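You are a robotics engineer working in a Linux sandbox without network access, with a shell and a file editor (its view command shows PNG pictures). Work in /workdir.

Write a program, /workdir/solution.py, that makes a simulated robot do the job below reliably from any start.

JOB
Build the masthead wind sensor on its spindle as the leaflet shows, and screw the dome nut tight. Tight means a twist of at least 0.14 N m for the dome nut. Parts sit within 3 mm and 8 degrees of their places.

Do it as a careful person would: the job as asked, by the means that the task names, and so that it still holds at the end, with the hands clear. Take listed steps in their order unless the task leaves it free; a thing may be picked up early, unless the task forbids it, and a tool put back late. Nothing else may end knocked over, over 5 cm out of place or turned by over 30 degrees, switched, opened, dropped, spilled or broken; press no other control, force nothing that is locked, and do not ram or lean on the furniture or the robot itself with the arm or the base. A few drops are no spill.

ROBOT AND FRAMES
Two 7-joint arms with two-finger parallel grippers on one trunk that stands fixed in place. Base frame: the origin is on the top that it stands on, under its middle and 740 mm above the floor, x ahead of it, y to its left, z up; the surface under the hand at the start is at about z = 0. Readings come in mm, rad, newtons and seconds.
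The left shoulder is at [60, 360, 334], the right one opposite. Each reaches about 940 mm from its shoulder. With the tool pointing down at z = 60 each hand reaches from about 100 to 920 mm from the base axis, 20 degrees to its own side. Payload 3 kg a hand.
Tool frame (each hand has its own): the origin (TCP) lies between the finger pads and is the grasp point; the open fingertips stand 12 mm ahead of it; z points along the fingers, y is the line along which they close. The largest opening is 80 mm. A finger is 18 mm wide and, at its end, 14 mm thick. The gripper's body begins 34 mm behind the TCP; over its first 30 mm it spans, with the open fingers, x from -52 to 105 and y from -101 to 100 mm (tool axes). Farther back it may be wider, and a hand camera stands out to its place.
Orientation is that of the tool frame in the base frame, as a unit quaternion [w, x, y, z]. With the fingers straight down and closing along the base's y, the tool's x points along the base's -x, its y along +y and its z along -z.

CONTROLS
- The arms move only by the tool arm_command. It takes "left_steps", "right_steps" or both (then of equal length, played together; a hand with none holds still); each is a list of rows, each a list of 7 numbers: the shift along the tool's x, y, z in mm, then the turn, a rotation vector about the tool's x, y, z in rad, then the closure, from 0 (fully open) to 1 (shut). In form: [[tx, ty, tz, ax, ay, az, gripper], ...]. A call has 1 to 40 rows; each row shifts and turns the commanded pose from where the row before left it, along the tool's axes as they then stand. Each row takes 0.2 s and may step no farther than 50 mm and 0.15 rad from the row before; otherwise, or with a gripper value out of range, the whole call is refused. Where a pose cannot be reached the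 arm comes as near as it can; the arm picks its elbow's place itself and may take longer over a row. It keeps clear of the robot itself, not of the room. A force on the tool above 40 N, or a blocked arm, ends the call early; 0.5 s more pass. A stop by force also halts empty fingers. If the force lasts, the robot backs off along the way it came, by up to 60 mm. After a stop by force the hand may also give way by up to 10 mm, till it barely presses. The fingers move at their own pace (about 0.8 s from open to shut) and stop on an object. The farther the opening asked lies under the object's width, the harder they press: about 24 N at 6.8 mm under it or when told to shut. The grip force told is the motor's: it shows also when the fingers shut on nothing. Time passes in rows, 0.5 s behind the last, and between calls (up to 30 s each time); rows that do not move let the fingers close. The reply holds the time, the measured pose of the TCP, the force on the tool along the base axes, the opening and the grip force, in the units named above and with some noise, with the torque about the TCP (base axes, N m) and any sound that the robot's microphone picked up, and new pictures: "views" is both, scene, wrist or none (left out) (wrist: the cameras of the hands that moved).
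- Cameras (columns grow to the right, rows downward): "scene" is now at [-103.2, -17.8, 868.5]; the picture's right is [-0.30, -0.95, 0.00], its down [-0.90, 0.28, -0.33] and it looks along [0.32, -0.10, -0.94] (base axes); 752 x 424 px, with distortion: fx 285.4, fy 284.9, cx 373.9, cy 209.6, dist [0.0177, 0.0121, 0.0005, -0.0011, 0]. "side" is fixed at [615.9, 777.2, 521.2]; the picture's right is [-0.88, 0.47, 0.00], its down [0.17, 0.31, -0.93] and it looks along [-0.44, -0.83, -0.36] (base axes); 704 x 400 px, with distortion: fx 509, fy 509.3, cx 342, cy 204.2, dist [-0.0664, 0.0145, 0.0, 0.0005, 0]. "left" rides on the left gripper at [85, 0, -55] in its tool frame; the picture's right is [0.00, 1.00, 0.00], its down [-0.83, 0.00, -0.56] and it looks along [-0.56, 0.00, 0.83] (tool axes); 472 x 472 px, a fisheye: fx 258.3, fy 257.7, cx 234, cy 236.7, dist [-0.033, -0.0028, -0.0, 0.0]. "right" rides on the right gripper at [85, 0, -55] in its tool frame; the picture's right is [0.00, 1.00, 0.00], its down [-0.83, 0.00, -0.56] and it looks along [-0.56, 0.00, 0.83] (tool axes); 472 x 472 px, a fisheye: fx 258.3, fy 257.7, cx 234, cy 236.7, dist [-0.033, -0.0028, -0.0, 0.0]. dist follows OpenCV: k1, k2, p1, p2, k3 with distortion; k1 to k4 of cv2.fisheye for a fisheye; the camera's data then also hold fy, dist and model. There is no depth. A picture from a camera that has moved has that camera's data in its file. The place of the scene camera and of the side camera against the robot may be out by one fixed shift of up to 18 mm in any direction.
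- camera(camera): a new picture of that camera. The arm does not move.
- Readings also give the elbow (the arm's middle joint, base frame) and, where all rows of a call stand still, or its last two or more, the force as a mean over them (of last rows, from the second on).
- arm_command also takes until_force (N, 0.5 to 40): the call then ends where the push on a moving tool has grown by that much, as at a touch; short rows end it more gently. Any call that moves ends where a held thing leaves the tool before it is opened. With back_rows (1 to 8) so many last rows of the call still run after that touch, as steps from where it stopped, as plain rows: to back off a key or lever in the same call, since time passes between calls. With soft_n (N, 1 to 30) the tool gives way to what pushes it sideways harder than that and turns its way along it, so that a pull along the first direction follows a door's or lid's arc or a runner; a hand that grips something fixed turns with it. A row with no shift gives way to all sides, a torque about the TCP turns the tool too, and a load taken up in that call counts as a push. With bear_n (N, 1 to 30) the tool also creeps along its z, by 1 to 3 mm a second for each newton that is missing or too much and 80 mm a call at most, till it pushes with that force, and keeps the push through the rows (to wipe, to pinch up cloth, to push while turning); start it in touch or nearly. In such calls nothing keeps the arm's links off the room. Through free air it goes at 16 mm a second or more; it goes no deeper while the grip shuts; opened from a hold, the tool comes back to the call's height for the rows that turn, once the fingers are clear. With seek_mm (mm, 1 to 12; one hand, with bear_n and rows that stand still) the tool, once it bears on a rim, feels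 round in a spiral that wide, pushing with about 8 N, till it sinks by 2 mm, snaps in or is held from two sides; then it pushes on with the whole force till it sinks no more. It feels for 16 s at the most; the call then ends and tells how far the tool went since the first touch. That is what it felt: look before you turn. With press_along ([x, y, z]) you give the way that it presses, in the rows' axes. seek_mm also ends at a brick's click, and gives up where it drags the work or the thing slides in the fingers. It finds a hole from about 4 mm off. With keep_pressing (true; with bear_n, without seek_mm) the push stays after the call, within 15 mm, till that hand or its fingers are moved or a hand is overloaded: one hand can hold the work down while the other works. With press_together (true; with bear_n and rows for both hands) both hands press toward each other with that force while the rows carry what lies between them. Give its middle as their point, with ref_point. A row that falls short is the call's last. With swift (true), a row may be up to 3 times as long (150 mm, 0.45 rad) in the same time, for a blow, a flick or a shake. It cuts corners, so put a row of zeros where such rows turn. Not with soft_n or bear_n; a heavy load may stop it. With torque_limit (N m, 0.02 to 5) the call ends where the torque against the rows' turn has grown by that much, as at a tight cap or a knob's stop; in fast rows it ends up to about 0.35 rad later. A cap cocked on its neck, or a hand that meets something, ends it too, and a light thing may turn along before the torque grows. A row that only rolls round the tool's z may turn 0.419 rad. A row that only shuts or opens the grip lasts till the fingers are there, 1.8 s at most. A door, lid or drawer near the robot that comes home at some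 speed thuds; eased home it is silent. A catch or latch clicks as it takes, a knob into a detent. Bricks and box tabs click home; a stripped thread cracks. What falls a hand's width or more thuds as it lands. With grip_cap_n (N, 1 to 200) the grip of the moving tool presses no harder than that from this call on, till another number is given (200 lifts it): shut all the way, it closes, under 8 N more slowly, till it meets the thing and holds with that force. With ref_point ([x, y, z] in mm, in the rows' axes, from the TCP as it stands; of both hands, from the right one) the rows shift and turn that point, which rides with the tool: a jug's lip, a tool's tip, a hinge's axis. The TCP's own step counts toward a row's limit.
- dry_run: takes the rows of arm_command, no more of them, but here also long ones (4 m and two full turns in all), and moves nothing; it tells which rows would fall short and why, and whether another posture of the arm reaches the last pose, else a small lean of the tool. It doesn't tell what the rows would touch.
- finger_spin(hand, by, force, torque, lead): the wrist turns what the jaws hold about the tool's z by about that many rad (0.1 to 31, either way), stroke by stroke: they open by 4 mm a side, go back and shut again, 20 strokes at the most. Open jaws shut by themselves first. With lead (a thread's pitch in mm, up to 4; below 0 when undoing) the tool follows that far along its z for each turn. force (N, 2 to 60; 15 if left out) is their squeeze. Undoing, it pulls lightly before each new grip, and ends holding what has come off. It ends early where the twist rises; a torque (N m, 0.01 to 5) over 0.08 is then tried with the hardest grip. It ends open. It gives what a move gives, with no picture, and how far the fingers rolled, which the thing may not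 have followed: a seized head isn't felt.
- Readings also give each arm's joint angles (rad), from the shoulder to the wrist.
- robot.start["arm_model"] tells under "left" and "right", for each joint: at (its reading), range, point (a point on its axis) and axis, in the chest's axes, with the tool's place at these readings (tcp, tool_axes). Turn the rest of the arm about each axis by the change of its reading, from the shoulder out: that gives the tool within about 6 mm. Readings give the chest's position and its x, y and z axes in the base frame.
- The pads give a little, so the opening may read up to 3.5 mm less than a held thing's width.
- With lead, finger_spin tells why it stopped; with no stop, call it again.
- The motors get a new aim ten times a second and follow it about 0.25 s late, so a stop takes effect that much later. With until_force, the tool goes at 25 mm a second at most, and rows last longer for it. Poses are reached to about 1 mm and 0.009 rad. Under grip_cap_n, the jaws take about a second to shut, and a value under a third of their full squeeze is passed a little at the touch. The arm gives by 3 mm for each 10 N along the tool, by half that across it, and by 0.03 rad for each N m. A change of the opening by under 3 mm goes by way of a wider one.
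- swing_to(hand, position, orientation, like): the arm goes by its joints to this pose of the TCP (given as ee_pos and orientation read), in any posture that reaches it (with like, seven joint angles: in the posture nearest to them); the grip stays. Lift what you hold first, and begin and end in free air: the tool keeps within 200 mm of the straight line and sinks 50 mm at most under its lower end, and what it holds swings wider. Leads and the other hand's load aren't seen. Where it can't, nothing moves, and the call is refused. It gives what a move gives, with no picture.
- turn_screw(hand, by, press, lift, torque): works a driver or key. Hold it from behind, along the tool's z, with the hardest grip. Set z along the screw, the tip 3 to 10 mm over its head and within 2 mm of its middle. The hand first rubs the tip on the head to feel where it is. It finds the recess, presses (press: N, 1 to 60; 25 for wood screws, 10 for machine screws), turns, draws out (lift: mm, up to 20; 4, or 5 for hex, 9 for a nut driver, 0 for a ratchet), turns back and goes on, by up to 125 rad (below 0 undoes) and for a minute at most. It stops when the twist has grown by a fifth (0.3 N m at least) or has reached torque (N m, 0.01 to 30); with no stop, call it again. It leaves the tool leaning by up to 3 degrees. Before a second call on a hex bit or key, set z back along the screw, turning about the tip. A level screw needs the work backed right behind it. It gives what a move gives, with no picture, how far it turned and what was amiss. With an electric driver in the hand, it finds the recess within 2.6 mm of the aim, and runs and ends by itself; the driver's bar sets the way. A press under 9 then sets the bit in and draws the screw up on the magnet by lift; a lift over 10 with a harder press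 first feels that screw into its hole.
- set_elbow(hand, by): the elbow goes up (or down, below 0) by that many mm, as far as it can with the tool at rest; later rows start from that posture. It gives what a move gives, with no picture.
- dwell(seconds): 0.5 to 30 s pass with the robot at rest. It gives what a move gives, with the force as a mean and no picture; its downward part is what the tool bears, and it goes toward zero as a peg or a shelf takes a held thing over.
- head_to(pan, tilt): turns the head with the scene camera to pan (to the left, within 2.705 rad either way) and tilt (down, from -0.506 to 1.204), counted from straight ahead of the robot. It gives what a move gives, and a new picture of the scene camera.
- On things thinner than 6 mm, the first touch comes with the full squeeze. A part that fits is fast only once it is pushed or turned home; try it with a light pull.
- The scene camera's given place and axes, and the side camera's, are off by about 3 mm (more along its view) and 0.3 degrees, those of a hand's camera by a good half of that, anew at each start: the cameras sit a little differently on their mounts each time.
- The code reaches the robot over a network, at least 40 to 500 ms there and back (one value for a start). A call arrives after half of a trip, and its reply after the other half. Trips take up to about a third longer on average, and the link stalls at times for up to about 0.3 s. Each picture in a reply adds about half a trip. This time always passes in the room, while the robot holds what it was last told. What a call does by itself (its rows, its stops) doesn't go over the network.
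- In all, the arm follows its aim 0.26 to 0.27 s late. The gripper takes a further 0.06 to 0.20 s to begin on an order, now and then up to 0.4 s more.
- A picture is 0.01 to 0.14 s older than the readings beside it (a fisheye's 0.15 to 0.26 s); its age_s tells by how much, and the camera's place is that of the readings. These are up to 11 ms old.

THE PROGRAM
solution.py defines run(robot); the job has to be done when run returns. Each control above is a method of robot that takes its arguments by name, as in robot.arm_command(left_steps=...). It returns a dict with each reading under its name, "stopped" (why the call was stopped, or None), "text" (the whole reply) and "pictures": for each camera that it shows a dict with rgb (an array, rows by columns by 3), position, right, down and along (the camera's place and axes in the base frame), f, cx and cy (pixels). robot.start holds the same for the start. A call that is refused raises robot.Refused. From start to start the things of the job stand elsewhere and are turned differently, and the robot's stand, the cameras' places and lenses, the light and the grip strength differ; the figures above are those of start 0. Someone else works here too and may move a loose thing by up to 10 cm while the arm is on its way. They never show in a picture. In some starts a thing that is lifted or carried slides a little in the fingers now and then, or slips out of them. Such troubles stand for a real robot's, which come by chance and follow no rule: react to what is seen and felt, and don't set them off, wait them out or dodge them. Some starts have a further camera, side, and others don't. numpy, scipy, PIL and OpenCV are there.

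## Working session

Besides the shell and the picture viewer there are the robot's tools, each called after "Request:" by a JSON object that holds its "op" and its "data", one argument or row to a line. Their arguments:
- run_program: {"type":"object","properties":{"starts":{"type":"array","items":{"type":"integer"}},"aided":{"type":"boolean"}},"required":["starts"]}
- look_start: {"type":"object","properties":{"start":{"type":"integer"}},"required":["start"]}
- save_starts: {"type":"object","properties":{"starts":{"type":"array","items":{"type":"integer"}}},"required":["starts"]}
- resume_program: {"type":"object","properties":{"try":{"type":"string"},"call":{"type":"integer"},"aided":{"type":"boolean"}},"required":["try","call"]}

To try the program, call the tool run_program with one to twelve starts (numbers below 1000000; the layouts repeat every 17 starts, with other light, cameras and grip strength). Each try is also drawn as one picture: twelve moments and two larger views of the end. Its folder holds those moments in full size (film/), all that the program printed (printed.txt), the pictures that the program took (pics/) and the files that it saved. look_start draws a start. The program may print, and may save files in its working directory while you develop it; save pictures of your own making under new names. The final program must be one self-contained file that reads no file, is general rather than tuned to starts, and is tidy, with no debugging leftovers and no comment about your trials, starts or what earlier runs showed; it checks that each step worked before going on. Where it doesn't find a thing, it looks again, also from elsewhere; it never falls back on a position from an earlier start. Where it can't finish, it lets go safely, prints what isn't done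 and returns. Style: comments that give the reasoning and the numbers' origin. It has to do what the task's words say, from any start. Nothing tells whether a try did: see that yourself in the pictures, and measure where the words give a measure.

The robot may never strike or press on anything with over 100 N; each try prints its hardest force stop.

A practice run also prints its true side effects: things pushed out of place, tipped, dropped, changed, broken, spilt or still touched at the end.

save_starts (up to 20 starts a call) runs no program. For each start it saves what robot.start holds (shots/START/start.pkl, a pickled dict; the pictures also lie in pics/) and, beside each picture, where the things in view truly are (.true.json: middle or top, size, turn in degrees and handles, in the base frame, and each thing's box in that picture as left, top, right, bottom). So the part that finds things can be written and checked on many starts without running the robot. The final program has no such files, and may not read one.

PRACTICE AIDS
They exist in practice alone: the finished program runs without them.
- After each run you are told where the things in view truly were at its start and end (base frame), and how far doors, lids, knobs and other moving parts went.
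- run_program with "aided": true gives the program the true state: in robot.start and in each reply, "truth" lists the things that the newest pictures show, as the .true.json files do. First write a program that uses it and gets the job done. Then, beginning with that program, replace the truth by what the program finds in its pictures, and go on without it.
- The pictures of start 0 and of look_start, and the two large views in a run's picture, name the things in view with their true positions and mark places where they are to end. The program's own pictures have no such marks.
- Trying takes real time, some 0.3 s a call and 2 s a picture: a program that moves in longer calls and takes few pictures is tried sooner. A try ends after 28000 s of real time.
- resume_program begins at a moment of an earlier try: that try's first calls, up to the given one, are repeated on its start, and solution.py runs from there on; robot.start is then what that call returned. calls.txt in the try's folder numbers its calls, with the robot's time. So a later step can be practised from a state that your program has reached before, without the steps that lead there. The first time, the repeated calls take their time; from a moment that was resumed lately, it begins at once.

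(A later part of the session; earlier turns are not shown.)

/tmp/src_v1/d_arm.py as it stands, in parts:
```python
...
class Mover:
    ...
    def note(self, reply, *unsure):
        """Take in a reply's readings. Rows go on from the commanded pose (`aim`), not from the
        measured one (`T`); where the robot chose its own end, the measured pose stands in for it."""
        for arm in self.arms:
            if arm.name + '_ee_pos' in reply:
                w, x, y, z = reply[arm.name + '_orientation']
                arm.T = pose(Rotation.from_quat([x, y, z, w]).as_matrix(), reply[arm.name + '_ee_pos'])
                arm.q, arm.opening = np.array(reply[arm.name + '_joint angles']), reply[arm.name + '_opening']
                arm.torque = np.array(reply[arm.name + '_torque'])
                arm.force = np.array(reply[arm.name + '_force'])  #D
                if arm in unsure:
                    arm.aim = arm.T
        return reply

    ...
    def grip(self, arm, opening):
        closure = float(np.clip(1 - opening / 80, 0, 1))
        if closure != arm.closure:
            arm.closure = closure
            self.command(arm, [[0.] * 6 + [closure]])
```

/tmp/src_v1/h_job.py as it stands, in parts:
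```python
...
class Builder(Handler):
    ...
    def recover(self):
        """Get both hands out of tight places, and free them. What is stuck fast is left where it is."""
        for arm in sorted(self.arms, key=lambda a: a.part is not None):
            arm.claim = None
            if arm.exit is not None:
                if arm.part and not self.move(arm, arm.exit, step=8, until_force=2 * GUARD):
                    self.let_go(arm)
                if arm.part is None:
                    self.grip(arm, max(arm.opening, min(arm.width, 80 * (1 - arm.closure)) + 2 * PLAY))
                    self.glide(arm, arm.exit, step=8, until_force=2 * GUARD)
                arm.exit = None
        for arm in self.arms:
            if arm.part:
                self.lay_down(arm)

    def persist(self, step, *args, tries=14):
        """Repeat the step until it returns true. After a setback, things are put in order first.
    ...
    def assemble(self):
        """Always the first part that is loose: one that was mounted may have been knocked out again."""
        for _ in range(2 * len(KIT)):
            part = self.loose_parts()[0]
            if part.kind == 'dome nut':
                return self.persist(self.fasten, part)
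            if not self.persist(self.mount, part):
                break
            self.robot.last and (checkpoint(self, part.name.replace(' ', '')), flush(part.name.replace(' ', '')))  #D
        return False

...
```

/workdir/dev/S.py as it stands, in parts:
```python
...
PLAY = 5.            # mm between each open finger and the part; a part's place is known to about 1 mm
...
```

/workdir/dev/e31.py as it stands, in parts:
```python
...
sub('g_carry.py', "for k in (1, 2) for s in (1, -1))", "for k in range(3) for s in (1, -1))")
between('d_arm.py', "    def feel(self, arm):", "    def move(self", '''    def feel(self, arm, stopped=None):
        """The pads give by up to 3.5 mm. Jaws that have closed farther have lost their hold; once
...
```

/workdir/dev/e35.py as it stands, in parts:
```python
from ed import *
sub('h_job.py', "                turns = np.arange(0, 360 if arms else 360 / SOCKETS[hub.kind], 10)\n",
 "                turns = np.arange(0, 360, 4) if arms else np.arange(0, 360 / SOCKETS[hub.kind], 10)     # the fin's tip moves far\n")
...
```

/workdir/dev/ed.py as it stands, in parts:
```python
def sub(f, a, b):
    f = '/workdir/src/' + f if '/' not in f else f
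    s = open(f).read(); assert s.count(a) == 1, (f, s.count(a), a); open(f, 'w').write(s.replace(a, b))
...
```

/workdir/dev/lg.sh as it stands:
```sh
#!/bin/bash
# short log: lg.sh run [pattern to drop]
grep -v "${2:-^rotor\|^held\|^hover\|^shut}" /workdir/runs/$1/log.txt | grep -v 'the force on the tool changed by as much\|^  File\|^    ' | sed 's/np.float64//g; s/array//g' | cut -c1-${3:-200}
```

```bash
cd /workdir; bash dev/lg.sh 039_start74 '^rotor\|^held\|^hover\|^shut\|^\[.*spin\|^[0-9.]* \[{' 200
```

```text
search vane hub [ 362. -115.] 1.32; nose weight [363. -48.] 1.12; tail fin [317. 370.] 1.24; spacer collar [198. 120.] 1.31; cup hub [409. 132.] 1.30; cup arm 1 [ 492. -262.] 1.23; cup arm 2 [ 363. -3
cal right 4 0.89 [319.97  80.04] [ 0.09  1.94 -1.77] [-0.11  0.3   0.01]
cal left 4 0.8 [319.86  79.91] [ 1.54  1.09 -1.04] [-0.12  0.11  0.  ]
== checkpoint prepared at call 100 clock 213.6
plan vane hub right 0.4 right 1.5
down vane hub d=[0.06 0.23 1.12] r=[-0.1  0.1 -0. ] [ 0.4 -0.5  2.4]
placed vane hub d=[ 0.21  0.54 -0.52] r=[1.5 0.3 0.5] 0.71
== checkpoint vanehub at call 123 clock 306.3
plan nose weight left 0.9 left 0.7
down nose weight d=[0.22 0.03 0.3 ] r=[-0.   0.2  0.3] [ 0.8 -0.9  0.6]
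placed nose weight d=[-0.23  0.27 -2.14] r=[ 1.2 -0.1  0.6] 0.76
== checkpoint noseweight at call 148 clock 354.9
plan tail fin left 2.6 left 1.1
REFUSED left 3 [ 2.04 -0.39 -1.85  2.8   2.21 -0.46 -2.08] [ 1.44 -0.51 -1.08  2.79  1.91 -0.08 -1.15] [-0.63 -0.25 -0.02  2.3  -0.01  1.1   0.01]
down tail fin d=[ 0.5   0.   12.24] r=[-0.  -0.1  0.2] [-0.7  0.  -0.8]
sought tail fin d=[0.8  0.42 0.29] r=[-1.2  0.3 -0.6] [-6.4 10.2  8. ]
Setback: the left hand was held up on its way
placed tail fin d=[ 0.85  1.23 -0.42] r=[-3.3 -4.1  0.2] 0.7
== checkpoint tailfin at call 191 clock 456.9
plan spacer collar left 0.5 left 1.0
down spacer collar d=[0.5  0.11 0.43] r=[-0.  -0.1 -0. ] [-3.3 -0.9  5. ]
placed spacer collar d=[ 0.78 -0.68  0.52] r=[-2.3  0.1 -0.2] 0.84
== checkpoint spacercollar at call 214 clock 502.1
plan cup hub left 0.7 left 1.0
down cup hub d=[ 0.46 -0.08  0.38] r=[-0.   0.1  0.3] [-1.2 -0.5  0.7]
placed cup hub d=[0.29 0.13 0.41] r=[-0.6 -0.7 -0.6] 0.68
== checkpoint cuphub at call 239 clock 545.6
plan cup arm 1 right 4.3 left 0.1
down cup arm 1 d=[ 0.36 -0.97  0.35] r=[ 0.1  0.  -0.1] [ 0.8 -1.   1.4]
placed cup arm 1 d=[1.15 0.07 4.71] r=[10.2  3.6 -0.7] 0.75
placed cup arm 1 d=[ 0.63 -0.4  -1.12] r=[3.2 1.9 0.5] 0.69
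== checkpoint cuparm1 at call 301 clock 672.4
plan cup arm 2 right 0.9 left 0.6
down cup arm 2 d=[ 0.39 -0.34 -0.18] r=[0.2 0.2 0. ] [ 0.2 -0.2  0.3]
placed cup arm 2 d=[ 0.56 -0.25 -0.06] r=[-3.6  2.3  1.3] 0.75
placed cup arm 1 d=[1.33 0.4  0.4 ] r=[ 3.6  2.6 -0.4] 0.7
== checkpoint cuparm2 at call 344 clock 757.8
plan cup arm 3 right 0.4 left 0.6
REFUSED right 3 [-2.   -0.56  2.05  2.54  0.95  0.69  0.94] [-1.07  0.43  1.13  2.64  1.42  1.09  0.83] [-0.65 -0.25  0.    2.3   0.01  1.1  -0.01]
down cup arm 3 d=[-0.42  0.98  0.42] r=[ 0.1 -0.  -0. ] [0.6 0.4 0. ]
placed cup arm 3 d=[-0.71  0.18 -0.17] r=[-1.2 -3.5  0.7] 0.73
placed cup arm 1 d=[ 0.43 -0.6  -0.25] r=[3.3 2.  1.1] 0.71
placed cup arm 2 d=[ 0.15  0.46 -0.46] r=[-3.4  2.7  0.8] 0.82
== checkpoint cuparm3 at call 385 clock 833.4
plan dome nut left 0.8 left 0.2
down dome nut d=[-0.39 -0.15 -0.31] r=[0.  0.2 0.2] [-0.1 -0.1  0.5]
== checkpoint nut_on at call 405 clock 895.0
   [418] finger_spin stopped: the twist at the wrist rose to the torque asked for
twists [0.21 0.25 0.26 0.5 ] [{'centre': [320.0, 80.0, 147.0], 'yaw': -43.0, 'tilt': 0}] [{'centre': [320.0, 80.0, 122.0], 'yaw': 56.0, 'tilt': 0}] [{'centre': [320.0, 80.0, 77.0], 'yaw': -90.0, 'tilt
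== checkpoint tight at call 425 clock 1109.2
placed dome nut d=[0.35 0.04 0.29] r=[-0.2 -0.5  0.6] 0.73
The sensor is built; the dome nut is tight at 0.50 N m.
== checkpoint end at call 439 clock 1133.3
truth [('vane hub', [320.0, 80.0, 77.0], -90.0, 0), ('spacer collar', [320.0, 80.0, 99.0], 77.0, 0), ('cup hub', [320.0, 80.0, 122.0], 56.0, 0), ('tail fin', [320.0, 152.0, 88.0], 90.0, 4), ('nose wei
```

```bash
cd /workdir; cat > solution.py <<'E'
def run(robot):
    s = robot.start
    print(s.get('stopped'), {k: s[k] for k in s if k.startswith('left_') and 'joint' not in k})
    robot.camera(camera='left'); robot.camera(camera='scene')
E
```

```text
(no output)
```

Request:
{"op": "resume_program", "data": {
  "try": "038_start72",
  "call": 187,
  "aided": true
}}

```text
start 72: the program ran to its end; ended at 434 s after 2 calls; force stops 0; side effects: wind nose is still touched; picture: runs/040_start72/film.png
truly, at the start (base frame, mm): vane hub middle [354.0, -150.0, 15.0], turned 98.0 degrees; spacer collar middle [245.0, 153.0, 8.0], turned 141.0 degrees; cup hub middle [137.0, -2.0, 15.0], turned 146.0 degrees; tail fin middle [268.0, 322.0, 34.0], turned 0.0 degrees; nose weight middle [228.0, 35.0, 12.0], turned 34.0 degrees; cup arm middle [344.0, 193.0, 7.0], turned 124.0 degrees; cup arm middle [221.0, -264.0, 7.0], turned 114.0 degrees; cup arm middle [310.0, -92.0, 7.0], turned 98.0 degrees; dome nut middle [374.0, -8.0, 11.0], turned -88.0 degrees; leaflet middle [561.0, -93.0, 133.0], turned -95.0 degrees
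truly, at the end (base frame, mm): vane hub middle [270.0, 30.0, 77.0], turned 90.0 degrees; spacer collar middle [561.0, 270.0, 8.0], turned -154.0 degrees; cup hub middle [137.0, -2.0, 15.0], turned 146.0 degrees; tail fin middle [268.0, 322.0, 34.0], turned 0.0 degrees; nose weight middle [228.0, 35.0, 12.0], turned 34.0 degrees; cup arm middle [344.0, 193.0, 7.0], turned 124.0 degrees; cup arm middle [221.0, -264.0, 7.0], turned 114.0 degrees; cup arm middle [310.0, -92.0, 7.0], turned 98.0 degrees; dome nut middle [374.0, -8.0, 11.0], turned -88.0 degrees; leaflet middle [561.0, -93.0, 133.0], turned -95.0 degrees
stopped in row 10 (left hand): the force on the tool changed by as much as was asked; the commanded pose now lies on the row's line, as far along as the tool got {'left_ee_pos': [212.3, 30.2, 23.3], 'left_orientation': [-0.032, 0.946, 0.293, 0.133], 'left_force': [0.6, 1.7, 1.5], 'left_torque': [-0.02, -0.02, 0.02], 'left_opening': 17.2, 'left_grip_force': 0.0, 'left_elbow': [302.3, 302.8, 545.5]}
```

Request:
{"op": "resume_program", "data": {
  "try": "038_start72",
  "call": 189,
  "aided": true
}}

```text
start 72: the program ran to its end; ended at 438 s after 2 calls; force stops 0; side effects: none; picture: runs/041_start72/film.png
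truly, at the start (base frame, mm): vane hub middle [354.0, -150.0, 15.0], turned 98.0 degrees; spacer collar middle [245.0, 153.0, 8.0], turned 141.0 degrees; cup hub middle [137.0, -2.0, 15.0], turned 146.0 degrees; tail fin middle [268.0, 322.0, 34.0], turned 0.0 degrees; nose weight middle [228.0, 35.0, 12.0], turned 34.0 degrees; cup arm middle [344.0, 193.0, 7.0], turned 124.0 degrees; cup arm middle [221.0, -264.0, 7.0], turned 114.0 degrees; cup arm middle [310.0, -92.0, 7.0], turned 98.0 degrees; dome nut middle [374.0, -8.0, 11.0], turned -88.0 degrees; leaflet middle [561.0, -93.0, 133.0], turned -95.0 degrees
truly, at the end (base frame, mm): vane hub middle [270.0, 30.0, 77.0], turned 90.0 degrees; spacer collar middle [561.0, 270.0, 8.0], turned -154.0 degrees; cup hub middle [137.0, -2.0, 15.0], turned 146.0 degrees; tail fin middle [268.0, 322.0, 34.0], turned 0.0 degrees; nose weight middle [228.0, 34.0, 12.0], turned 36.0 degrees; cup arm middle [344.0, 193.0, 7.0], turned 124.0 degrees; cup arm middle [221.0, -264.0, 7.0], turned 114.0 degrees; cup arm middle [310.0, -92.0, 7.0], turned 98.0 degrees; dome nut middle [374.0, -8.0, 11.0], turned -88.0 degrees; leaflet middle [561.0, -93.0, 133.0], turned -95.0 degrees
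None {'left_ee_pos': [211.4, 32.5, 63.5], 'left_orientation': [-0.032, 0.946, 0.293, 0.133], 'left_force': [0.5, 1.4, -0.3], 'left_torque': [-0.01, -0.02, 0.02], 'left_opening': 27.2, 'left_grip_force': 0.0, 'left_elbow': [274.3, 324.8, 578.5]}
```

```bash
cd /workdir; cat > solution.py <<'E'
def run(robot):
    s = robot.start
    print(s.get('stopped'), {k: s[k] for k in s if k.endswith(('force', 'pos', 'opening'))})
E
```

```text
(no output)
```

Request:
{"op": "resume_program", "data": {
  "try": "038_start72",
  "call": 328,
  "aided": true
}}

```text
start 72: the program ran to its end; ended at 730 s after 0 calls; force stops 1, the hardest at 40 N; side effects: wind tail is still touched; picture: runs/042_start72/film.png
truly, at the start (base frame, mm): vane hub middle [354.0, -150.0, 15.0], turned 98.0 degrees; spacer collar middle [245.0, 153.0, 8.0], turned 141.0 degrees; cup hub middle [137.0, -2.0, 15.0], turned 146.0 degrees; tail fin middle [268.0, 322.0, 34.0], turned 0.0 degrees; nose weight middle [228.0, 35.0, 12.0], turned 34.0 degrees; cup arm middle [344.0, 193.0, 7.0], turned 124.0 degrees; cup arm middle [221.0, -264.0, 7.0], turned 114.0 degrees; cup arm middle [310.0, -92.0, 7.0], turned 98.0 degrees; dome nut middle [374.0, -8.0, 11.0], turned -88.0 degrees; leaflet middle [561.0, -93.0, 133.0], turned -95.0 degrees
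truly, at the end (base frame, mm): vane hub middle [270.0, 30.0, 77.0], turned 90.0 degrees; spacer collar middle [561.0, 270.0, 8.0], turned -154.0 degrees; cup hub middle [137.0, -2.0, 15.0], turned 146.0 degrees; tail fin middle [271.0, 101.0, 91.0], turned 90.0 degrees; nose weight middle [270.0, -8.0, 79.0], turned -90.0 degrees; cup arm middle [344.0, 193.0, 7.0], turned 124.0 degrees; cup arm middle [221.0, -264.0, 7.0], turned 114.0 degrees; cup arm middle [310.0, -92.0, 7.0], turned 98.0 degrees; dome nut middle [374.0, -8.0, 11.0], turned -88.0 degrees; leaflet middle [561.0, -93.0, 133.0], turned -95.0 degrees
stopped in row 4 (right hand): it sank and bears again, or is held from two sides; the commanded pose is now the measured one {'left_ee_pos': [396.6, 9.9, 315.6], 'left_force': [0.5, 1.4, -0.2], 'left_mean force': [-0.03, -0.08, 0.09], 'left_opening': 65.8, 'left_grip_force': 0.1, 'right_ee_pos': [270.5, 85.7, 90.3], 'right_force': [0.1, 1.2, -0.1], 'right_mean force': [-0.06, 2.03, 3.52], 'right_opening': 7.5, 'right_grip_force': 20.0}
```

Request:
{"op": "resume_program", "data": {
  "try": "038_start72",
  "call": 292,
  "aided": true
}}

```text
start 72: the program ran to its end; ended at 658 s after 0 calls; force stops 3, the hardest at 40 N; side effects: none; picture: runs/043_start72/film.png
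truly, at the start (base frame, mm): vane hub middle [354.0, -150.0, 15.0], turned 98.0 degrees; spacer collar middle [245.0, 153.0, 8.0], turned 141.0 degrees; cup hub middle [137.0, -2.0, 15.0], turned 146.0 degrees; tail fin middle [268.0, 322.0, 34.0], turned 0.0 degrees; nose weight middle [228.0, 35.0, 12.0], turned 34.0 degrees; cup arm middle [344.0, 193.0, 7.0], turned 124.0 degrees; cup arm middle [221.0, -264.0, 7.0], turned 114.0 degrees; cup arm middle [310.0, -92.0, 7.0], turned 98.0 degrees; dome nut middle [374.0, -8.0, 11.0], turned -88.0 degrees; leaflet middle [561.0, -93.0, 133.0], turned -95.0 degrees
truly, at the end (base frame, mm): vane hub middle [270.0, 30.0, 77.0], turned 90.0 degrees; spacer collar middle [561.0, 270.0, 8.0], turned -154.0 degrees; cup hub middle [137.0, -2.0, 15.0], turned 146.0 degrees; tail fin middle [268.0, 322.0, 34.0], turned 0.0 degrees; nose weight middle [474.0, 248.0, 13.0], turned 156.0 degrees; cup arm middle [344.0, 193.0, 7.0], turned 124.0 degrees; cup arm middle [221.0, -264.0, 7.0], turned 114.0 degrees; cup arm middle [310.0, -92.0, 7.0], turned 98.0 degrees; dome nut middle [374.0, -8.0, 11.0], turned -88.0 degrees; leaflet middle [561.0, -93.0, 133.0], turned -95.0 degrees
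stopped in row 4 (right hand): the force on the tool passed its limit at 40 N (the readings are from after the stop); the commanded pose is now the measured one {'left_ee_pos': [406.3, 95.5, 276.3], 'left_force': [0.5, 1.4, -0.1], 'left_mean force': [-0.08, -0.12, 0.19], 'left_opening': 58.7, 'left_grip_force': 0.1, 'right_ee_pos': [269.1, 4.7, 95.9], 'right_force': [0.2, 0.0, -0.7], 'right_mean force': [0.15, -1.04, 0.6], 'right_opening': 0.0, 'right_grip_force': 0.0}
```

```bash
cd /workdir; grep -l 'passed its limit' runs/*/log.txt; grep -h -B3 -A2 'passed its limit' runs/0[2-3]*/log.txt | cut -c1-220 | tail -60; echo; grep -h -B2 '^sought' runs/0[2-3]*/log.txt | grep -v '^rotor\|^--\|^held' | cut -c1-170 | tail -70
```

```text
runs/025_start42/log.txt
runs/029_start66/log.txt
runs/030_start55/log.txt
held nose weight 1 d=[ -4.31  -0.47 -11.49] r=[-0.6 38.4 -0.4] 0.63
held nose weight 2 d=[-0.46  0.04  0.44] r=[ 0.2 -0.3 -0.1] 0.75
rotor vane hub d=[-0.36  0.58 -0.41] r=[ 0.7  1.3 -0.1] 90.2 0.63
   [150] arm_command stopped: stopped in row 8 (left hand): the force on the tool passed its limit at 40 N (the readings are from after the stop); the commanded pose is now the measured one
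Setback: the left hand was held up on its way.
   [156] arm_command stopped: stopped in row 9 (left hand): the force on the tool changed by as much as was asked; the commanded pose now lies on the row's line, as far along as the tool got
--
   [383] arm_command stopped: stopped in row 8 (left hand): the force on the tool changed by as much as was asked; the commanded pose now lies on the row's line, as far along as the tool got
down dome nut d=[ 0.13  0.35 -0.8 ] r=[-0.  -0.  -0.2] [-0.7  0.3  0.3]
== checkpoint nut_on at call 383 clock 808.3
   [384] swing_to stopped: stopped (left hand): the force on the tool passed its limit at 40 N (the readings are from after the stop); the commanded pose is now the measured one
Setback: stopped (left hand): the force on the tool passed its limit at 40 N (the readings are from after the stop); the commanded pose is now the measured one.
   [385] arm_command stopped: stopped in row 3 (left hand): the force on the tool passed its limit at 56 N (the readings are from after the stop); the commanded pose is now the measured one
   [389] swing_to stopped: stopped (left hand): the force on the tool passed its limit at 42 N (the readings are from after the stop); the commanded pose is now the measured one
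Setback: stopped (left hand): the force on the tool passed its limit at 42 N (the readings are from after the stop); the commanded pose is now the measured one.
   [390] swing_to stopped: stopped (left hand): the force on the tool passed its limit at 45 N (the readings are from after the stop); the commanded pose is now the measured one
Setback: stopped (left hand): the force on the tool passed its limit at 45 N (the readings are from after the stop); the commanded pose is now the measured one.
   [391] swing_to stopped: stopped (left hand): the force on the tool passed its limit at 40 N (the readings are from after the stop); the commanded pose is now the measured one
Setback: stopped (left hand): the force on the tool passed its limit at 40 N (the readings are from after the stop); the commanded pose is now the measured one.
   [392] swing_to stopped: stopped (left hand): the force on the tool passed its limit at 46 N (the readings are from after the stop); the commanded pose is now the measured one
Setback: stopped (left hand): the force on the tool passed its limit at 46 N (the readings are from after the stop); the commanded pose is now the measured one.
   [393] swing_to stopped: stopped (left hand): the force on the tool passed its limit at 40 N (the readings are from after the stop); the commanded pose is now the measured one
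Setback: stopped (left hand): the force on the tool passed its limit at 40 N (the readings are from after the stop); the commanded pose is now the measured one.
   [394] swing_to stopped: stopped (left hand): the force on the tool passed its limit at 42 N (the readings are from after the stop); the commanded pose is now the measured one
Setback: stopped (left hand): the force on the tool passed its limit at 42 N (the readings are from after the stop); the commanded pose is now the measured one.
   [395] swing_to stopped: stopped (left hand): the force on the tool passed its limit at 40 N (the readings are from after the stop); the commanded pose is now the measured one
Setback: stopped (left hand): the force on the tool passed its limit at 40 N (the readings are from after the stop); the commanded pose is now the measured one.
   [396] swing_to stopped: stopped (left hand): the force on the tool passed its limit at 42 N (the readings are from after the stop); the commanded pose is now the measured one
Setback: stopped (left hand): the force on the tool passed its limit at 42 N (the readings are from after the stop); the commanded pose is now the measured one.
   [397] swing_to stopped: stopped (left hand): the force on the tool passed its limit at 43 N (the readings are from after the stop); the commanded pose is now the measured one
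Setback: stopped (left hand): the force on the tool passed its limit at 43 N (the readings are from after the stop); the commanded pose is now the measured one.
   [398] swing_to stopped: stopped (left hand): the force on the tool passed its limit at 49 N (the readings are from after the stop); the commanded pose is now the measured one
Setback: stopped (left hand): the force on the tool passed its limit at 49 N (the readings are from after the stop); the commanded pose is now the measured one.
   [399] swing_to stopped: stopped (left hand): the force on the tool passed its limit at 42 N (the readings are from after the stop); the commanded pose is now the measured one
Setback: stopped (left hand): the force on the tool passed its limit at 42 N (the readings are from after the stop); the commanded pose is now the measured one.
   [400] swing_to stopped: stopped (left hand): the force on the tool passed its limit at 49 N (the readings are from after the stop); the commanded pose is now the measured one
Setback: stopped (left hand): the force on the tool passed its limit at 49 N (the readings are from after the stop); the commanded pose is now the measured one.
   [401] swing_to stopped: stopped (left hand): the force on the tool passed its limit at 55 N (the readings are from after the stop); the commanded pose is now the measured one
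Setback: stopped (left hand): the force on the tool passed its limit at 55 N (the readings are from after the stop); the commanded pose is now the measured one.
Not done: mounting the dome nut, tightening the dome nut, taking the hands away
== checkpoint end at call 401 clock 842.3
--
   [657] arm_command stopped: stopped in row 8 (right hand): the force on the tool changed by as much as was asked; the commanded pose now lies on the row's line, as far along as the tool got
down dome nut d=[-0.23 -0.6  -0.51] r=[-0.2  0.   0.1] [-0.2 -0.1 -0.5]
== checkpoint nut_on at call 657 clock 1496.9
   [660] finger_spin stopped: the force on the tool passed its limit at 40 N (the readings are from after the stop); the commanded pose is now the measured one
[660] spin right t 1508.0 [270.4  29.9 162.4] F [ 0.   1.  -0.7] Tq [-0.03, -0.02, -0.03] open 35.0 15.9 the force on the tool passed its limit at 40 N (the readings are from after the stop); the commanded pose is now th
3.264 [{'centre': [270.0, 30.0, 154.0], 'yaw': 109.0, 'tilt': 0}] [{'centre': [270.0, 30.0, 122.0], 'yaw': -180.0, 'tilt': 0}] [{'centre': [270.0, 30.0, 77.0], 'yaw': 93.0, 'tilt': 0}]
twists [np.float64(0.05), np.float64(0.02), np.float64(0.05), np.float64(0.02), np.float64(0.0), np.float64(0.0), np.float64(0.01), np.float64(0.07), np.float64(0.02), np.float64(0.01), np.float64(0.01), np.float64(0.09)

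down cup arm 1 d=[ 0.36 -0.21  9.69] r=[-0.  -0.2  0.2] [-0.9 -0.2  0. ]
   [264] arm_command stopped: stopped in row 4 (left hand): it sank and bears again, or is held from two sides; the commanded pose is now the measured one
sought cup arm 1 d=[-0.   -1.51 -0.72] r=[ 0.2  0.3 -0.2] [ 0.4 -0.5  0.1]
down tail fin d=[-0.09  0.54  8.85] r=[-0.1  0.1 -0.2] [0.7 2.6 0.2]
   [182] arm_command stopped: stopped in row 4 (left hand): it sank and bears again, or is held from two sides; the commanded pose is now the measured one
sought tail fin d=[ 0.36  1.37 -1.82] r=[-0.8 -0.1  0.3] [-0.3 -0.2  0.3]
down spacer collar d=[ 0.95  1.5  55.28] r=[ 0.1 -0.1  0.1] [ 0.7 -0.5  0.8]
   [233] arm_command stopped: stopped in row 4 (right hand): it sank and bears again, or is held from two sides; the commanded pose is now the measured one
sought spacer collar d=[ 0.04  0.44 -0.02] r=[ 0.6 -0.   0.1] [ 0.1 -1.   0.8]
down spacer collar d=[ 0.14 -0.17 45.29] r=[ 0.1 -0.5 -0. ] [ 3.6  1.5 -0.7]
   [200] arm_command stopped: stopped in row 4 (left hand): it sank and bears again, or is held from two sides; the commanded pose is now the measured one
sought spacer collar d=[0.62 0.25 0.99] r=[0.2 0.4 0.1] [-0.7  0.4  1.7]
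down vane hub d=[ 0.21 -0.08 74.7 ] r=[ 0.2 -0.   0.1] [0.6 0.5 0.5]
   [142] arm_command stopped: stopped in row 4 (left hand): it sank and bears again, or is held from two sides; the commanded pose is now the measured one
sought vane hub d=[0.24 0.71 1.09] r=[0.5 0.5 0. ] [-0.4 -0.5  0.8]
down nose weight d=[ 0.67  0.68 12.19] r=[-0.2 -0.2 -0.1] [ 0.4 -2.4  2.2]
   [287] arm_command stopped: stopped in row 4 (left hand): it sank and bears again, or is held from two sides; the commanded pose is now the measured one
sought nose weight d=[ 0.09 -0.74  0.59] r=[0.6 0.3 0.4] [-0.7 -0.8  2.3]
down cup arm 1 d=[ 0.07  0.49 12.42] r=[ 0.3  0.4 -0. ] [-1.9  3.9  1.1]
   [265] arm_command stopped: stopped in row 4 (left hand): it sank and bears again, or is held from two sides; the commanded pose is now the measured one
sought cup arm 1 d=[-2.03  0.65  0.8 ] r=[-0.6 -0.5 -0.7] [1.4 0.  0.6]
down tail fin d=[-0.09 -0.73 13.82] r=[-0.  -0.1 -0.2] [-0.9  0.4 -0.3]
   [173] arm_command stopped: stopped in row 4 (right hand): it sank and bears again, or is held from two sides; the commanded pose is now the measured one
sought tail fin d=[-0.29 -1.89  1.73] r=[-1.3 -0.1 -0.2] [ 0.3 -0.6  0.9]
down cup arm 3 d=[-0.53 -0.33  9.6 ] r=[-0.  -0.  -0.1] [0.1 0.3 0.4]
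   [360] arm_command stopped: stopped in row 4 (right hand): it sank and bears again, or is held from two sides; the commanded pose is now the measured one
sought cup arm 3 d=[-1.54  1.24 -1.35] r=[-0.2 -0.3 -0.2] [-0.1 -0.4  0.6]
down nose weight d=[ 0.85  0.55 21.85] r=[ 0.   0.  -0.2] [-1.4 -0.9  0. ]
   [246] arm_command stopped: stopped in row 4 (right hand): it sank and bears again, or is held from two sides; the commanded pose is now the measured one
sought nose weight d=[ 0.49 -0.88 -0.27] r=[ 0.4 -0.1 -0.2] [-0.4 -0.7  1.3]
down cup arm 2 d=[-0.1   0.06  2.24] r=[0.1 0.1 0.1] [-0.3  0.3  0.2]
   [540] arm_command stopped: stopped in row 4 (right hand): it sank and bears again, or is held from two sides; the commanded pose is now the measured one
sought cup arm 2 d=[-0.81  1.09 -0.94] r=[-0.3 -0.1 -0.2] [-0.8 -0.3  1.1]
down nose weight d=[-0.39  0.29 11.69] r=[0. 0. 0.] [ 0.2 -0.6 -0.3]
   [193] arm_command stopped: stopped in row 4 (right hand): it sank and bears again, or is held from two sides; the commanded pose is now the measured one
sought nose weight d=[-0.47 -0.34  0.37] r=[ 0.4 -0.   0. ] [0.  0.4 0.7]
down cup arm 2 d=[-0.19 -0.17  9.25] r=[ 0.1 -0.   0.1] [ 0.6  0.1 -0.2]
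   [411] arm_command stopped: stopped in row 4 (left hand): it sank and bears again, or is held from two sides; the commanded pose is now the measured one
sought cup arm 2 d=[ 1.06  1.64 -0.98] r=[-0.3  0.2  0.3] [-1.6 -0.8  4.1]
down cup arm 2 d=[ 0.08 -0.    4.65] r=[ 0.   0.1 -0.2] [0.6 0.5 0.3]
   [340] arm_command stopped: stopped in row 4 (left hand): it sank and bears again, or is held from two sides; the commanded pose is now the measured one
sought cup arm 2 d=[ 1.49  0.58 -0.9 ] r=[-0.   0.5  0.5] [-1.2 -0.1 -0.3]
down tail fin d=[ 0.02  0.51 10.4 ] r=[-0.1 -0.  -0.1] [-0.2 -0.3 -1. ]
   [204] arm_command stopped: stopped in row 2 (right hand): the force on the tool changed by as much as was asked; the commanded pose now lies on the row's line, as far 
sought tail fin d=[ 0.15  0.59 -0.1 ] r=[-0.9 -0.1 -1.4] [-0.1  0.3  0.5]
down cup arm 3 d=[-0.18  0.34 11.48] r=[0.1 0.  0.1] [0.  0.  0.5]
   [395] arm_command stopped: stopped in row 4 (left hand): it sank and bears again, or is held from two sides; the commanded pose is now the measured one
sought cup arm 3 d=[-1.66  0.94  0.73] r=[ 0.  -0.3  1. ] [-0.2 -0.4  1. ]
down nose weight d=[-0.99 -0.38 11.45] r=[-0. -0.  0.] [ 0.  -0.6  0.6]
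   [130] arm_command stopped: stopped in row 4 (right hand): it sank and bears again, or is held from two sides; the commanded pose is now the measured one
sought nose weight d=[-1.06 -0.41  0.73] r=[ 0.3 -0.  -0.5] [-0.7  0.2  1.4]
   [156] arm_command stopped: stopped in row 26 (right hand): the force on the tool changed by as much as was asked; the commanded pose now lies on the row's line, as far
down tail fin d=[-0.66  2.01 13.26] r=[ 0.2  0.1 -0.1] [-0.2  0.1 -0.1]
sought tail fin d=[-0.09  1.94  0.18] r=[-0.2  0.1  1.4] [0.3 0.9 3.4]
down tail fin d=[-0.15 -0.39 11.08] r=[-0.   0.1 -0.2] [ 0.6  0.1 -0.1]
   [220] arm_command stopped: stopped in row 4 (right hand): it sank and bears again, or is held from two sides; the commanded pose is now the measured one
sought tail fin d=[ 0.07  0.54 -0.71] r=[-0.5  0.1 -0.8] [-2.2  0.5  1.4]
down cup arm 2 d=[ 0.05  0.34 11.02] r=[-0.   0.1  0.2] [-0.8  1.7  2.2]
   [522] arm_command stopped: stopped in row 4 (left hand): it sank and bears again, or is held from two sides; the commanded pose is now the measured one
sought cup arm 2 d=[0.05 0.99 0.32] r=[-0.7  0.   0.2] [ 0.   0.3 -0.1]
down cup arm 3 d=[0.56 0.61 9.64] r=[-0.2  0.2  0.3] [-2.  -0.1  1.8]
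   [582] arm_command stopped: stopped in row 4 (right hand): it sank and bears again, or is held from two sides; the commanded pose is now the measured one
sought cup arm 3 d=[ 0.25  0.1  -0.97] r=[ 0.1 -0.5 -0.3] [-0.2  0.9  0.8]
   [175] arm_command stopped: stopped in row 26 (left hand): the force on the tool changed by as much as was asked; the commanded pose now lies on the row's line, as far 
down tail fin d=[ 0.5   0.   12.24] r=[-0.  -0.1  0.2] [-0.7  0.  -0.8]
sought tail fin d=[0.8  0.42 0.29] r=[-1.2  0.3 -0.6] [-6.4 10.2  8. ]
```

```bash
cd /workdir; python3 - <<'E'
L = [l.split() for l in open('runs/038_start74/calls.txt')]
out = []; last = 0
for n, t, _, name, *r in L:
    out.append(f"{n}:{name[:2] if name != 'finger_spin' else 'SPIN'}{float(t) - last:.0f}"); last = float(t)
print(' '.join(out))
E
```

```text
1:sw3 2:sw2 3:dw1 4:ca0 5:sw3 6:dw1 7:ca0 8:sw3 9:sw2 10:dw1 11:ca0 12:sw2 13:dw1 14:ca0 15:sw8 16:sw2 17:dw1 18:ca0 19:sw2 20:dw1 21:ca0 22:sw4 23:dw1 24:ca0 25:sw3 26:dw1 27:ca0 28:sw3 29:sw3 30:sw3 31:dw1 32:ca0 33:sw2 34:dw1 35:ca0 36:sw3 37:dw1 38:ca0 39:sw3 40:dw1 41:ca0 42:sw29 43:sw2 44:dw1 45:ca0 46:sw2 47:sw1 48:dw1 49:ca0 50:sw2 51:dw1 52:ca0 53:sw3 54:sw2 55:dw1 56:ca0 57:sw3 58:sw2 59:sw4 60:dw1 61:ca0 62:sw2 63:dw1 64:ca0 65:sw3 66:sw2 67:dw1 68:ca0 69:sw3 70:sw2 71:sw2 72:sw2 73:dw1 74:ca0 75:sw28 76:sw2 77:ar1 78:sw2 79:sw1 80:dw1 81:ca0 82:ar1 83:ar3 84:ar2 85:ar2 86:sw2 87:sw2 88:sw2 89:sw2 90:ar3 91:ar1 92:ar1 93:sw3 94:dw1 95:ca0 96:sw3 97:sw2 98:sw2 99:sw2 100:dw1 101:ca0 102:ar22 103:sw2 104:sw2 105:sw1 106:dw1 107:ca0 108:ar1 109:ar3 110:ar2 111:ar2 112:sw2 113:sw1 114:sw32 115:dw1 116:ca0 117:ca0 118:ar1 119:ar7 120:ar1 121:ar2 122:dw1 123:ca0 124:ca0 125:sw5 126:sw3 127:ar1 128:sw3 129:sw1 130:dw1 131:ca0 132:ar1 133:ar3 134:ar1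 135:ar2 136:sw3 137:sw2 138:sw3 139:sw2 140:dw1 141:ca0 142:ca0 143:ar3 144:ar6 145:ar1 146:ar2 147:dw1 148:ca0 149:ca0 150:sw8 151:sw2 152:sw2 153:ar1 154:sw4 155:sw3 156:sw2 157:sw2 158:dw1 159:ca0 160:ar1 161:ar2 162:ar1 163:ar1 164:sw2 165:sw2 166:sw2 167:sw2 168:sw2 169:sw2 170:sw2 171:sw2 172:sw2 173:dw1 174:ca0 175:ca0 176:ar1 177:ar6 178:ar19 179:ar1 180:ar2 181:dw1 182:ca0 183:ca0 184:sw9 185:sw2 186:sw2 187:ar1 188:sw1 189:sw2 190:sw2 191:sw1 192:dw1 193:ca0 194:ar1 195:ar3 196:ar1 197:ar2 198:sw2 199:sw2 200:sw3 201:sw2 202:dw1 203:ca0 204:ca0 205:ar1 206:ar5 207:ar2 208:ar2 209:dw1 210:ca0 211:ca0 212:sw7 213:sw2 214:ar1 215:sw1 216:sw1 217:dw1 218:ca0 219:ar1 220:ar3 221:ar2 222:ar2 223:sw2 224:sw1 225:sw3 226:sw2 227:dw1 228:ca0 229:ca0 230:ar1 231:ar4 232:ar2 233:ar2 234:dw1 235:ca0 236:ca0 237:sw6 238:ar1 239:sw2 240:sw2 241:sw2 242:sw2 243:dw1 244:ca0 245:ar1 246:ar3 247:ar2 248:ar2 249:sw2 250:sw2 251:ar1 252:sw2 253:sw2 254:ar6 255:dw1 256:ca0 257:ca0 258:ar1 259:ar2 260:ar1 261:ar1 262:ar3 263:sw3 264:sw3 265:sw2 266:sw2 267:sw3 268:sw2 269:dw1 270:ca0 271:ca0 272:ar3 273:ar4 274:ar1 275:ar2 276:dw1 277:ca0 278:ca0 279:sw10 280:sw3 281:ar1 282:sw2 283:sw2 284:dw1 285:ca0 286:ar1 287:ar3 288:ar1 289:ar2 290:sw2 291:sw3 292:ar2 293:sw2 294:sw2 295:ar6 296:dw1 297:ca0 298:ca0 299:ar1 300:ar2 301:ar1 302:ar1 303:ar3 304:sw2 305:sw2 306:sw2 307:sw2 308:sw3 309:sw2 310:dw1 311:ca0 312:ca0 313:ar2 314:ar4 315:ar2 316:ar2 317:dw1 318:ca0 319:ca0 320:sw6 321:sw3 322:ar1 323:sw2 324:sw2 325:dw1 326:ca0 327:ar1 328:ar3 329:ar1 330:ar2 331:sw2 332:sw3 333:sw3 334:sw3 335:ar1 336:sw3 337:sw2 338:ar6 339:dw1 340:ca0 341:ca0 342:ar1 343:ar2 344:ar1 345:ar2 346:ar3 347:sw2 348:sw2 349:sw2 350:sw2 351:sw2 352:sw1 353:sw3 354:sw2 355:dw1 356:ca0 357:ca0 358:ar2 359:ar4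 360:ar1 361:ar1 362:dw1 363:ca0 364:ca0 365:sw12 366:sw3 367:ar1 368:sw2 369:sw2 370:dw1 371:ca0 372:ar1 373:ar3 374:ar2 375:ar2 376:sw2 377:sw2 378:sw11 379:sw3 380:sw2 381:dw1 382:ca0 383:ca0 384:ar1 385:ar2 386:ar6 387:ar2 388:ar2 389:sw2 390:sw2 391:sw2 392:sw3 393:sw2 394:dw1 395:ca0 396:sw4 397:sw2 398:sw2 399:sw2 400:dw1 401:ca0 402:sw6 403:ar1 404:sw1 405:sw3 406:dw1 407:ca0 408:ar2 409:ar2 410:ar2 411:SPIN30 412:ar1 413:SPIN31 414:ar1 415:SPIN31 416:ar1 417:SPIN31 418:ar1 419:SPIN31 420:ar1 421:SPIN31 422:ar1 423:SPIN14 424:ar1 425:ar1 426:ar1 427:ar1 428:ar1 429:ar1 430:ar1 431:ar1 432:ar1 433:ar2 434:sw3 435:sw3 436:sw3 437:sw1 438:dw1 439:ca0 440:sw4 441:sw2 442:sw2 443:sw2 444:dw1 445:ca0 446:sw4
```

```bash
cd /workdir/dev; python3 - <<'E'
from ed import *
sub('h_job.py', """                    self.grip(arm, max(arm.opening, min(arm.width, 80 * (1 - arm.closure)) + 2 * PLAY))
""", """                    if arm.closure == 1:        # open fingers stay as they are: there may be no room for more
                        self.grip(arm, arm.opening + 2 * PLAY)
""")
sub('h_job.py', """            if not self.persist(self.mount, part):
                break
""", """            if not self.persist(self.mount, part):
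                break
            print(f'The {part.name} is mounted.')
""")
sub('d_arm.py', """        measured one (`T`); where the robot chose its own end, the measured pose stands in for it.\"\"\"
""", """        measured one (`T`); where the robot chose its own end, the measured pose stands in for it.\"\"\"
        if 'limit' in (reply.get('stopped') or ''):
            print('Warning:', reply['stopped'])
""")
E
cd ..; python3 build.py final; sed -n '/def recover/,/def persist/p' solution.py; cp solution.py /tmp/final_v2.py; md5sum solution.py
```

```text
    def recover(self):
        """Get both hands out of tight places, and free them. What is stuck fast is left where it is."""
        for arm in sorted(self.arms, key=lambda a: a.part is not None):
            arm.claim = None
            if arm.exit is not None:
                if arm.part and not self.move(arm, arm.exit, step=8, until_force=2 * GUARD):
                    self.let_go(arm)
                if arm.part is None:
                    if arm.closure == 1:        # open fingers stay as they are: there may be no room for more
                        self.grip(arm, arm.opening + 2 * PLAY)
                    self.glide(arm, arm.exit, step=8, until_force=2 * GUARD)
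                arm.exit = None
        for arm in self.arms:
            if arm.part:
                self.lay_down(arm)

    def persist(self, step, *args, tries=14):
250f1ab0b8aab8eca4403a22e7276eaf  solution.py
```

Request:
{"op": "run_program", "data": {
  "starts": [75,76,77,78]
}}

```text
start 75: the program ran to its end; ended at 1147 s after 443 calls; force stops 0; side effects: none; picture: runs/044_start75/film.png
truly, at the start (base frame, mm): vane hub middle [258.0, 204.0, 15.0], turned 75.0 degrees; spacer collar middle [336.0, 198.0, 8.0], turned 131.0 degrees; cup hub middle [114.0, -92.0, 15.0], turned 18.0 degrees; tail fin middle [318.0, 372.0, 34.0], turned 0.0 degrees; nose weight middle [151.0, 26.0, 7.0], turned 176.0 degrees; cup arm middle [405.0, -213.0, 7.0], turned 1.0 degrees; cup arm middle [372.0, -312.0, 7.0], turned 36.0 degrees; cup arm middle [386.0, -7.0, 7.0], turned -129.0 degrees; dome nut middle [205.0, -57.0, 11.0], turned -68.0 degrees; leaflet middle [621.0, 131.0, 133.0], turned -101.0 degrees
truly, at the end (base frame, mm): vane hub middle [320.0, 80.0, 77.0], turned 94.0 degrees; spacer collar middle [320.0, 80.0, 99.0], turned -109.0 degrees; cup hub middle [320.0, 80.0, 122.0], turned 179.0 degrees; tail fin middle [315.0, 152.0, 88.0], turned 94.0 degrees; nose weight middle [322.0, 42.0, 80.0], turned -86.0 degrees; cup arm middle [336.0, 40.0, 130.0], turned -61.0 degrees; cup arm middle [278.0, 87.0, 130.0], turned 179.0 degrees; cup arm middle [347.0, 114.0, 130.0], turned 59.0 degrees; dome nut middle [320.0, 80.0, 147.0], turned 159.0 degrees
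The vane hub is mounted.
The nose weight is mounted.
The tail fin is mounted.
The spacer collar is mounted.
The cup hub is mounted.
The cup arm 1 is mounted.
The cup arm 2 is mounted.
The cup arm 3 is mounted.
The sensor is built; the dome nut is tight at 0.43 N m.

start 76: the program ran to its end; ended at 1015 s after 426 calls; force stops 0; side effects: none; picture: runs/044_start76/film.png
truly, at the start (base frame, mm): vane hub middle [372.0, 102.0, 15.0], turned 130.0 degrees; spacer collar middle [160.0, -65.0, 8.0], turned -12.0 degrees; cup hub middle [167.0, 81.0, 15.0], turned -155.0 degrees; tail fin middle [318.0, 222.0, 34.0], turned 0.0 degrees; nose weight middle [500.0, 134.0, 7.0], turned -43.0 degrees; cup arm middle [469.0, 69.0, 7.0], turned 153.0 degrees; cup arm middle [328.0, -187.0, 7.0], turned 159.0 degrees; cup arm middle [440.0, -184.0, 7.0], turned 123.0 degrees; dome nut middle [352.0, -457.0, 11.0], turned 92.0 degrees; leaflet middle [640.0, -130.0, 133.0], turned -91.0 degrees
truly, at the end (base frame, mm): vane hub middle [320.0, -70.0, 77.0], turned 89.0 degrees; spacer collar middle [320.0, -70.0, 99.0], turned 70.0 degrees; cup hub middle [320.0, -70.0, 122.0], turned 57.0 degrees; tail fin middle [322.0, 2.0, 88.0], turned 89.0 degrees; nose weight middle [319.0, -107.0, 80.0], turned -91.0 degrees; cup arm middle [334.0, -111.0, 130.0], turned -63.0 degrees; cup arm middle [348.0, -37.0, 130.0], turned 57.0 degrees; cup arm middle [277.0, -62.0, 130.0], turned 177.0 degrees; dome nut middle [320.0, -70.0, 147.0], turned -151.0 degrees
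The vane hub is mounted.
The nose weight is mounted.
The tail fin is mounted.
The spacer collar is mounted.
The cup hub is mounted.
The cup arm 1 is mounted.
The cup arm 2 is mounted.
The cup arm 3 is mounted.
The sensor is built; the dome nut is tight at 0.52 N m.

start 77: the program ran to its end; ended at 1040 s after 398 calls; force stops 0; side effects: none; picture: runs/044_start77/film.png
truly, at the start (base frame, mm): vane hub middle [377.0, 204.0, 15.0], turned 68.0 degrees; spacer collar middle [430.0, -86.0, 8.0], turned -166.0 degrees; cup hub middle [168.0, 45.0, 15.0], turned -7.0 degrees; tail fin middle [318.0, 272.0, 34.0], turned 0.0 degrees; nose weight middle [177.0, -13.0, 7.0], turned -159.0 degrees; cup arm middle [375.0, -137.0, 7.0], turned 111.0 degrees; cup arm middle [255.0, -221.0, 7.0], turned 42.0 degrees; cup arm middle [429.0, -223.0, 7.0], turned 105.0 degrees; dome nut middle [167.0, -98.0, 11.0], turned 171.0 degrees; leaflet middle [647.0, -146.0, 133.0], turned -80.0 degrees
truly, at the end (base frame, mm): vane hub middle [320.0, -20.0, 77.0], turned 86.0 degrees; spacer collar middle [320.0, -20.0, 99.0], turned -91.0 degrees; cup hub middle [320.0, -20.0, 122.0], turned -61.0 degrees; tail fin middle [325.0, 52.0, 88.0], turned 86.0 degrees; nose weight middle [318.0, -57.0, 80.0], turned -94.0 degrees; cup arm middle [277.0, -14.0, 130.0], turned 179.0 degrees; cup arm middle [336.0, -60.0, 130.0], turned -61.0 degrees; cup arm middle [346.0, 14.0, 130.0], turned 59.0 degrees; dome nut middle [320.0, -20.0, 147.0], turned 171.0 degrees
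The vane hub is mounted.
The nose weight is mounted.
The tail fin is mounted.
The spacer collar is mounted.
The cup hub is mounted.
The cup arm 1 is mounted.
The cup arm 2 is mounted.
The cup arm 3 is mounted.
The sensor is built; the dome nut is tight at 0.42 N m.

start 78: the program ran to its end; ended at 1047 s after 456 calls; force stops 0; side effects: none; picture: runs/044_start78/film.png
truly, at the start (base frame, mm): vane hub middle [160.0, 190.0, 15.0], turned 1.0 degrees; spacer collar middle [375.0, 196.0, 8.0], turned -28.0 degrees; cup hub middle [202.0, 36.0, 15.0], turned 126.0 degrees; tail fin middle [318.0, 372.0, 34.0], turned 0.0 degrees; nose weight middle [331.0, -14.0, 7.0], turned 37.0 degrees; cup arm middle [367.0, -60.0, 7.0], turned -168.0 degrees; cup arm middle [417.0, -321.0, 7.0], turned 19.0 degrees; cup arm middle [425.0, 89.0, 7.0], turned 23.0 degrees; dome nut middle [214.0, -90.0, 11.0], turned 72.0 degrees; leaflet middle [615.0, 41.0, 133.0], turned -98.0 degrees
truly, at the end (base frame, mm): vane hub middle [320.0, 80.0, 77.0], turned 91.0 degrees; spacer collar middle [320.0, 80.0, 99.0], turned -70.0 degrees; cup hub middle [320.0, 80.0, 122.0], turned 62.0 degrees; tail fin middle [318.0, 152.0, 88.0], turned 91.0 degrees; nose weight middle [321.0, 42.0, 80.0], turned -89.0 degrees; cup arm middle [345.0, 115.0, 130.0], turned 62.0 degrees; cup arm middle [338.0, 41.0, 130.0], turned -58.0 degrees; cup arm middle [277.0, 84.0, 130.0], turned -178.0 degrees; dome nut middle [320.0, 80.0, 147.0], turned 137.0 degrees
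The vane hub is mounted.
The nose weight is mounted.
The tail fin is mounted.
The spacer collar is mounted.
The cup hub is mounted.
The cup arm 1 is mounted.
The cup arm 2 is mounted.
The cup arm 3 is mounted.
The sensor is built; the dome nut is tight at 0.52 N m.
```

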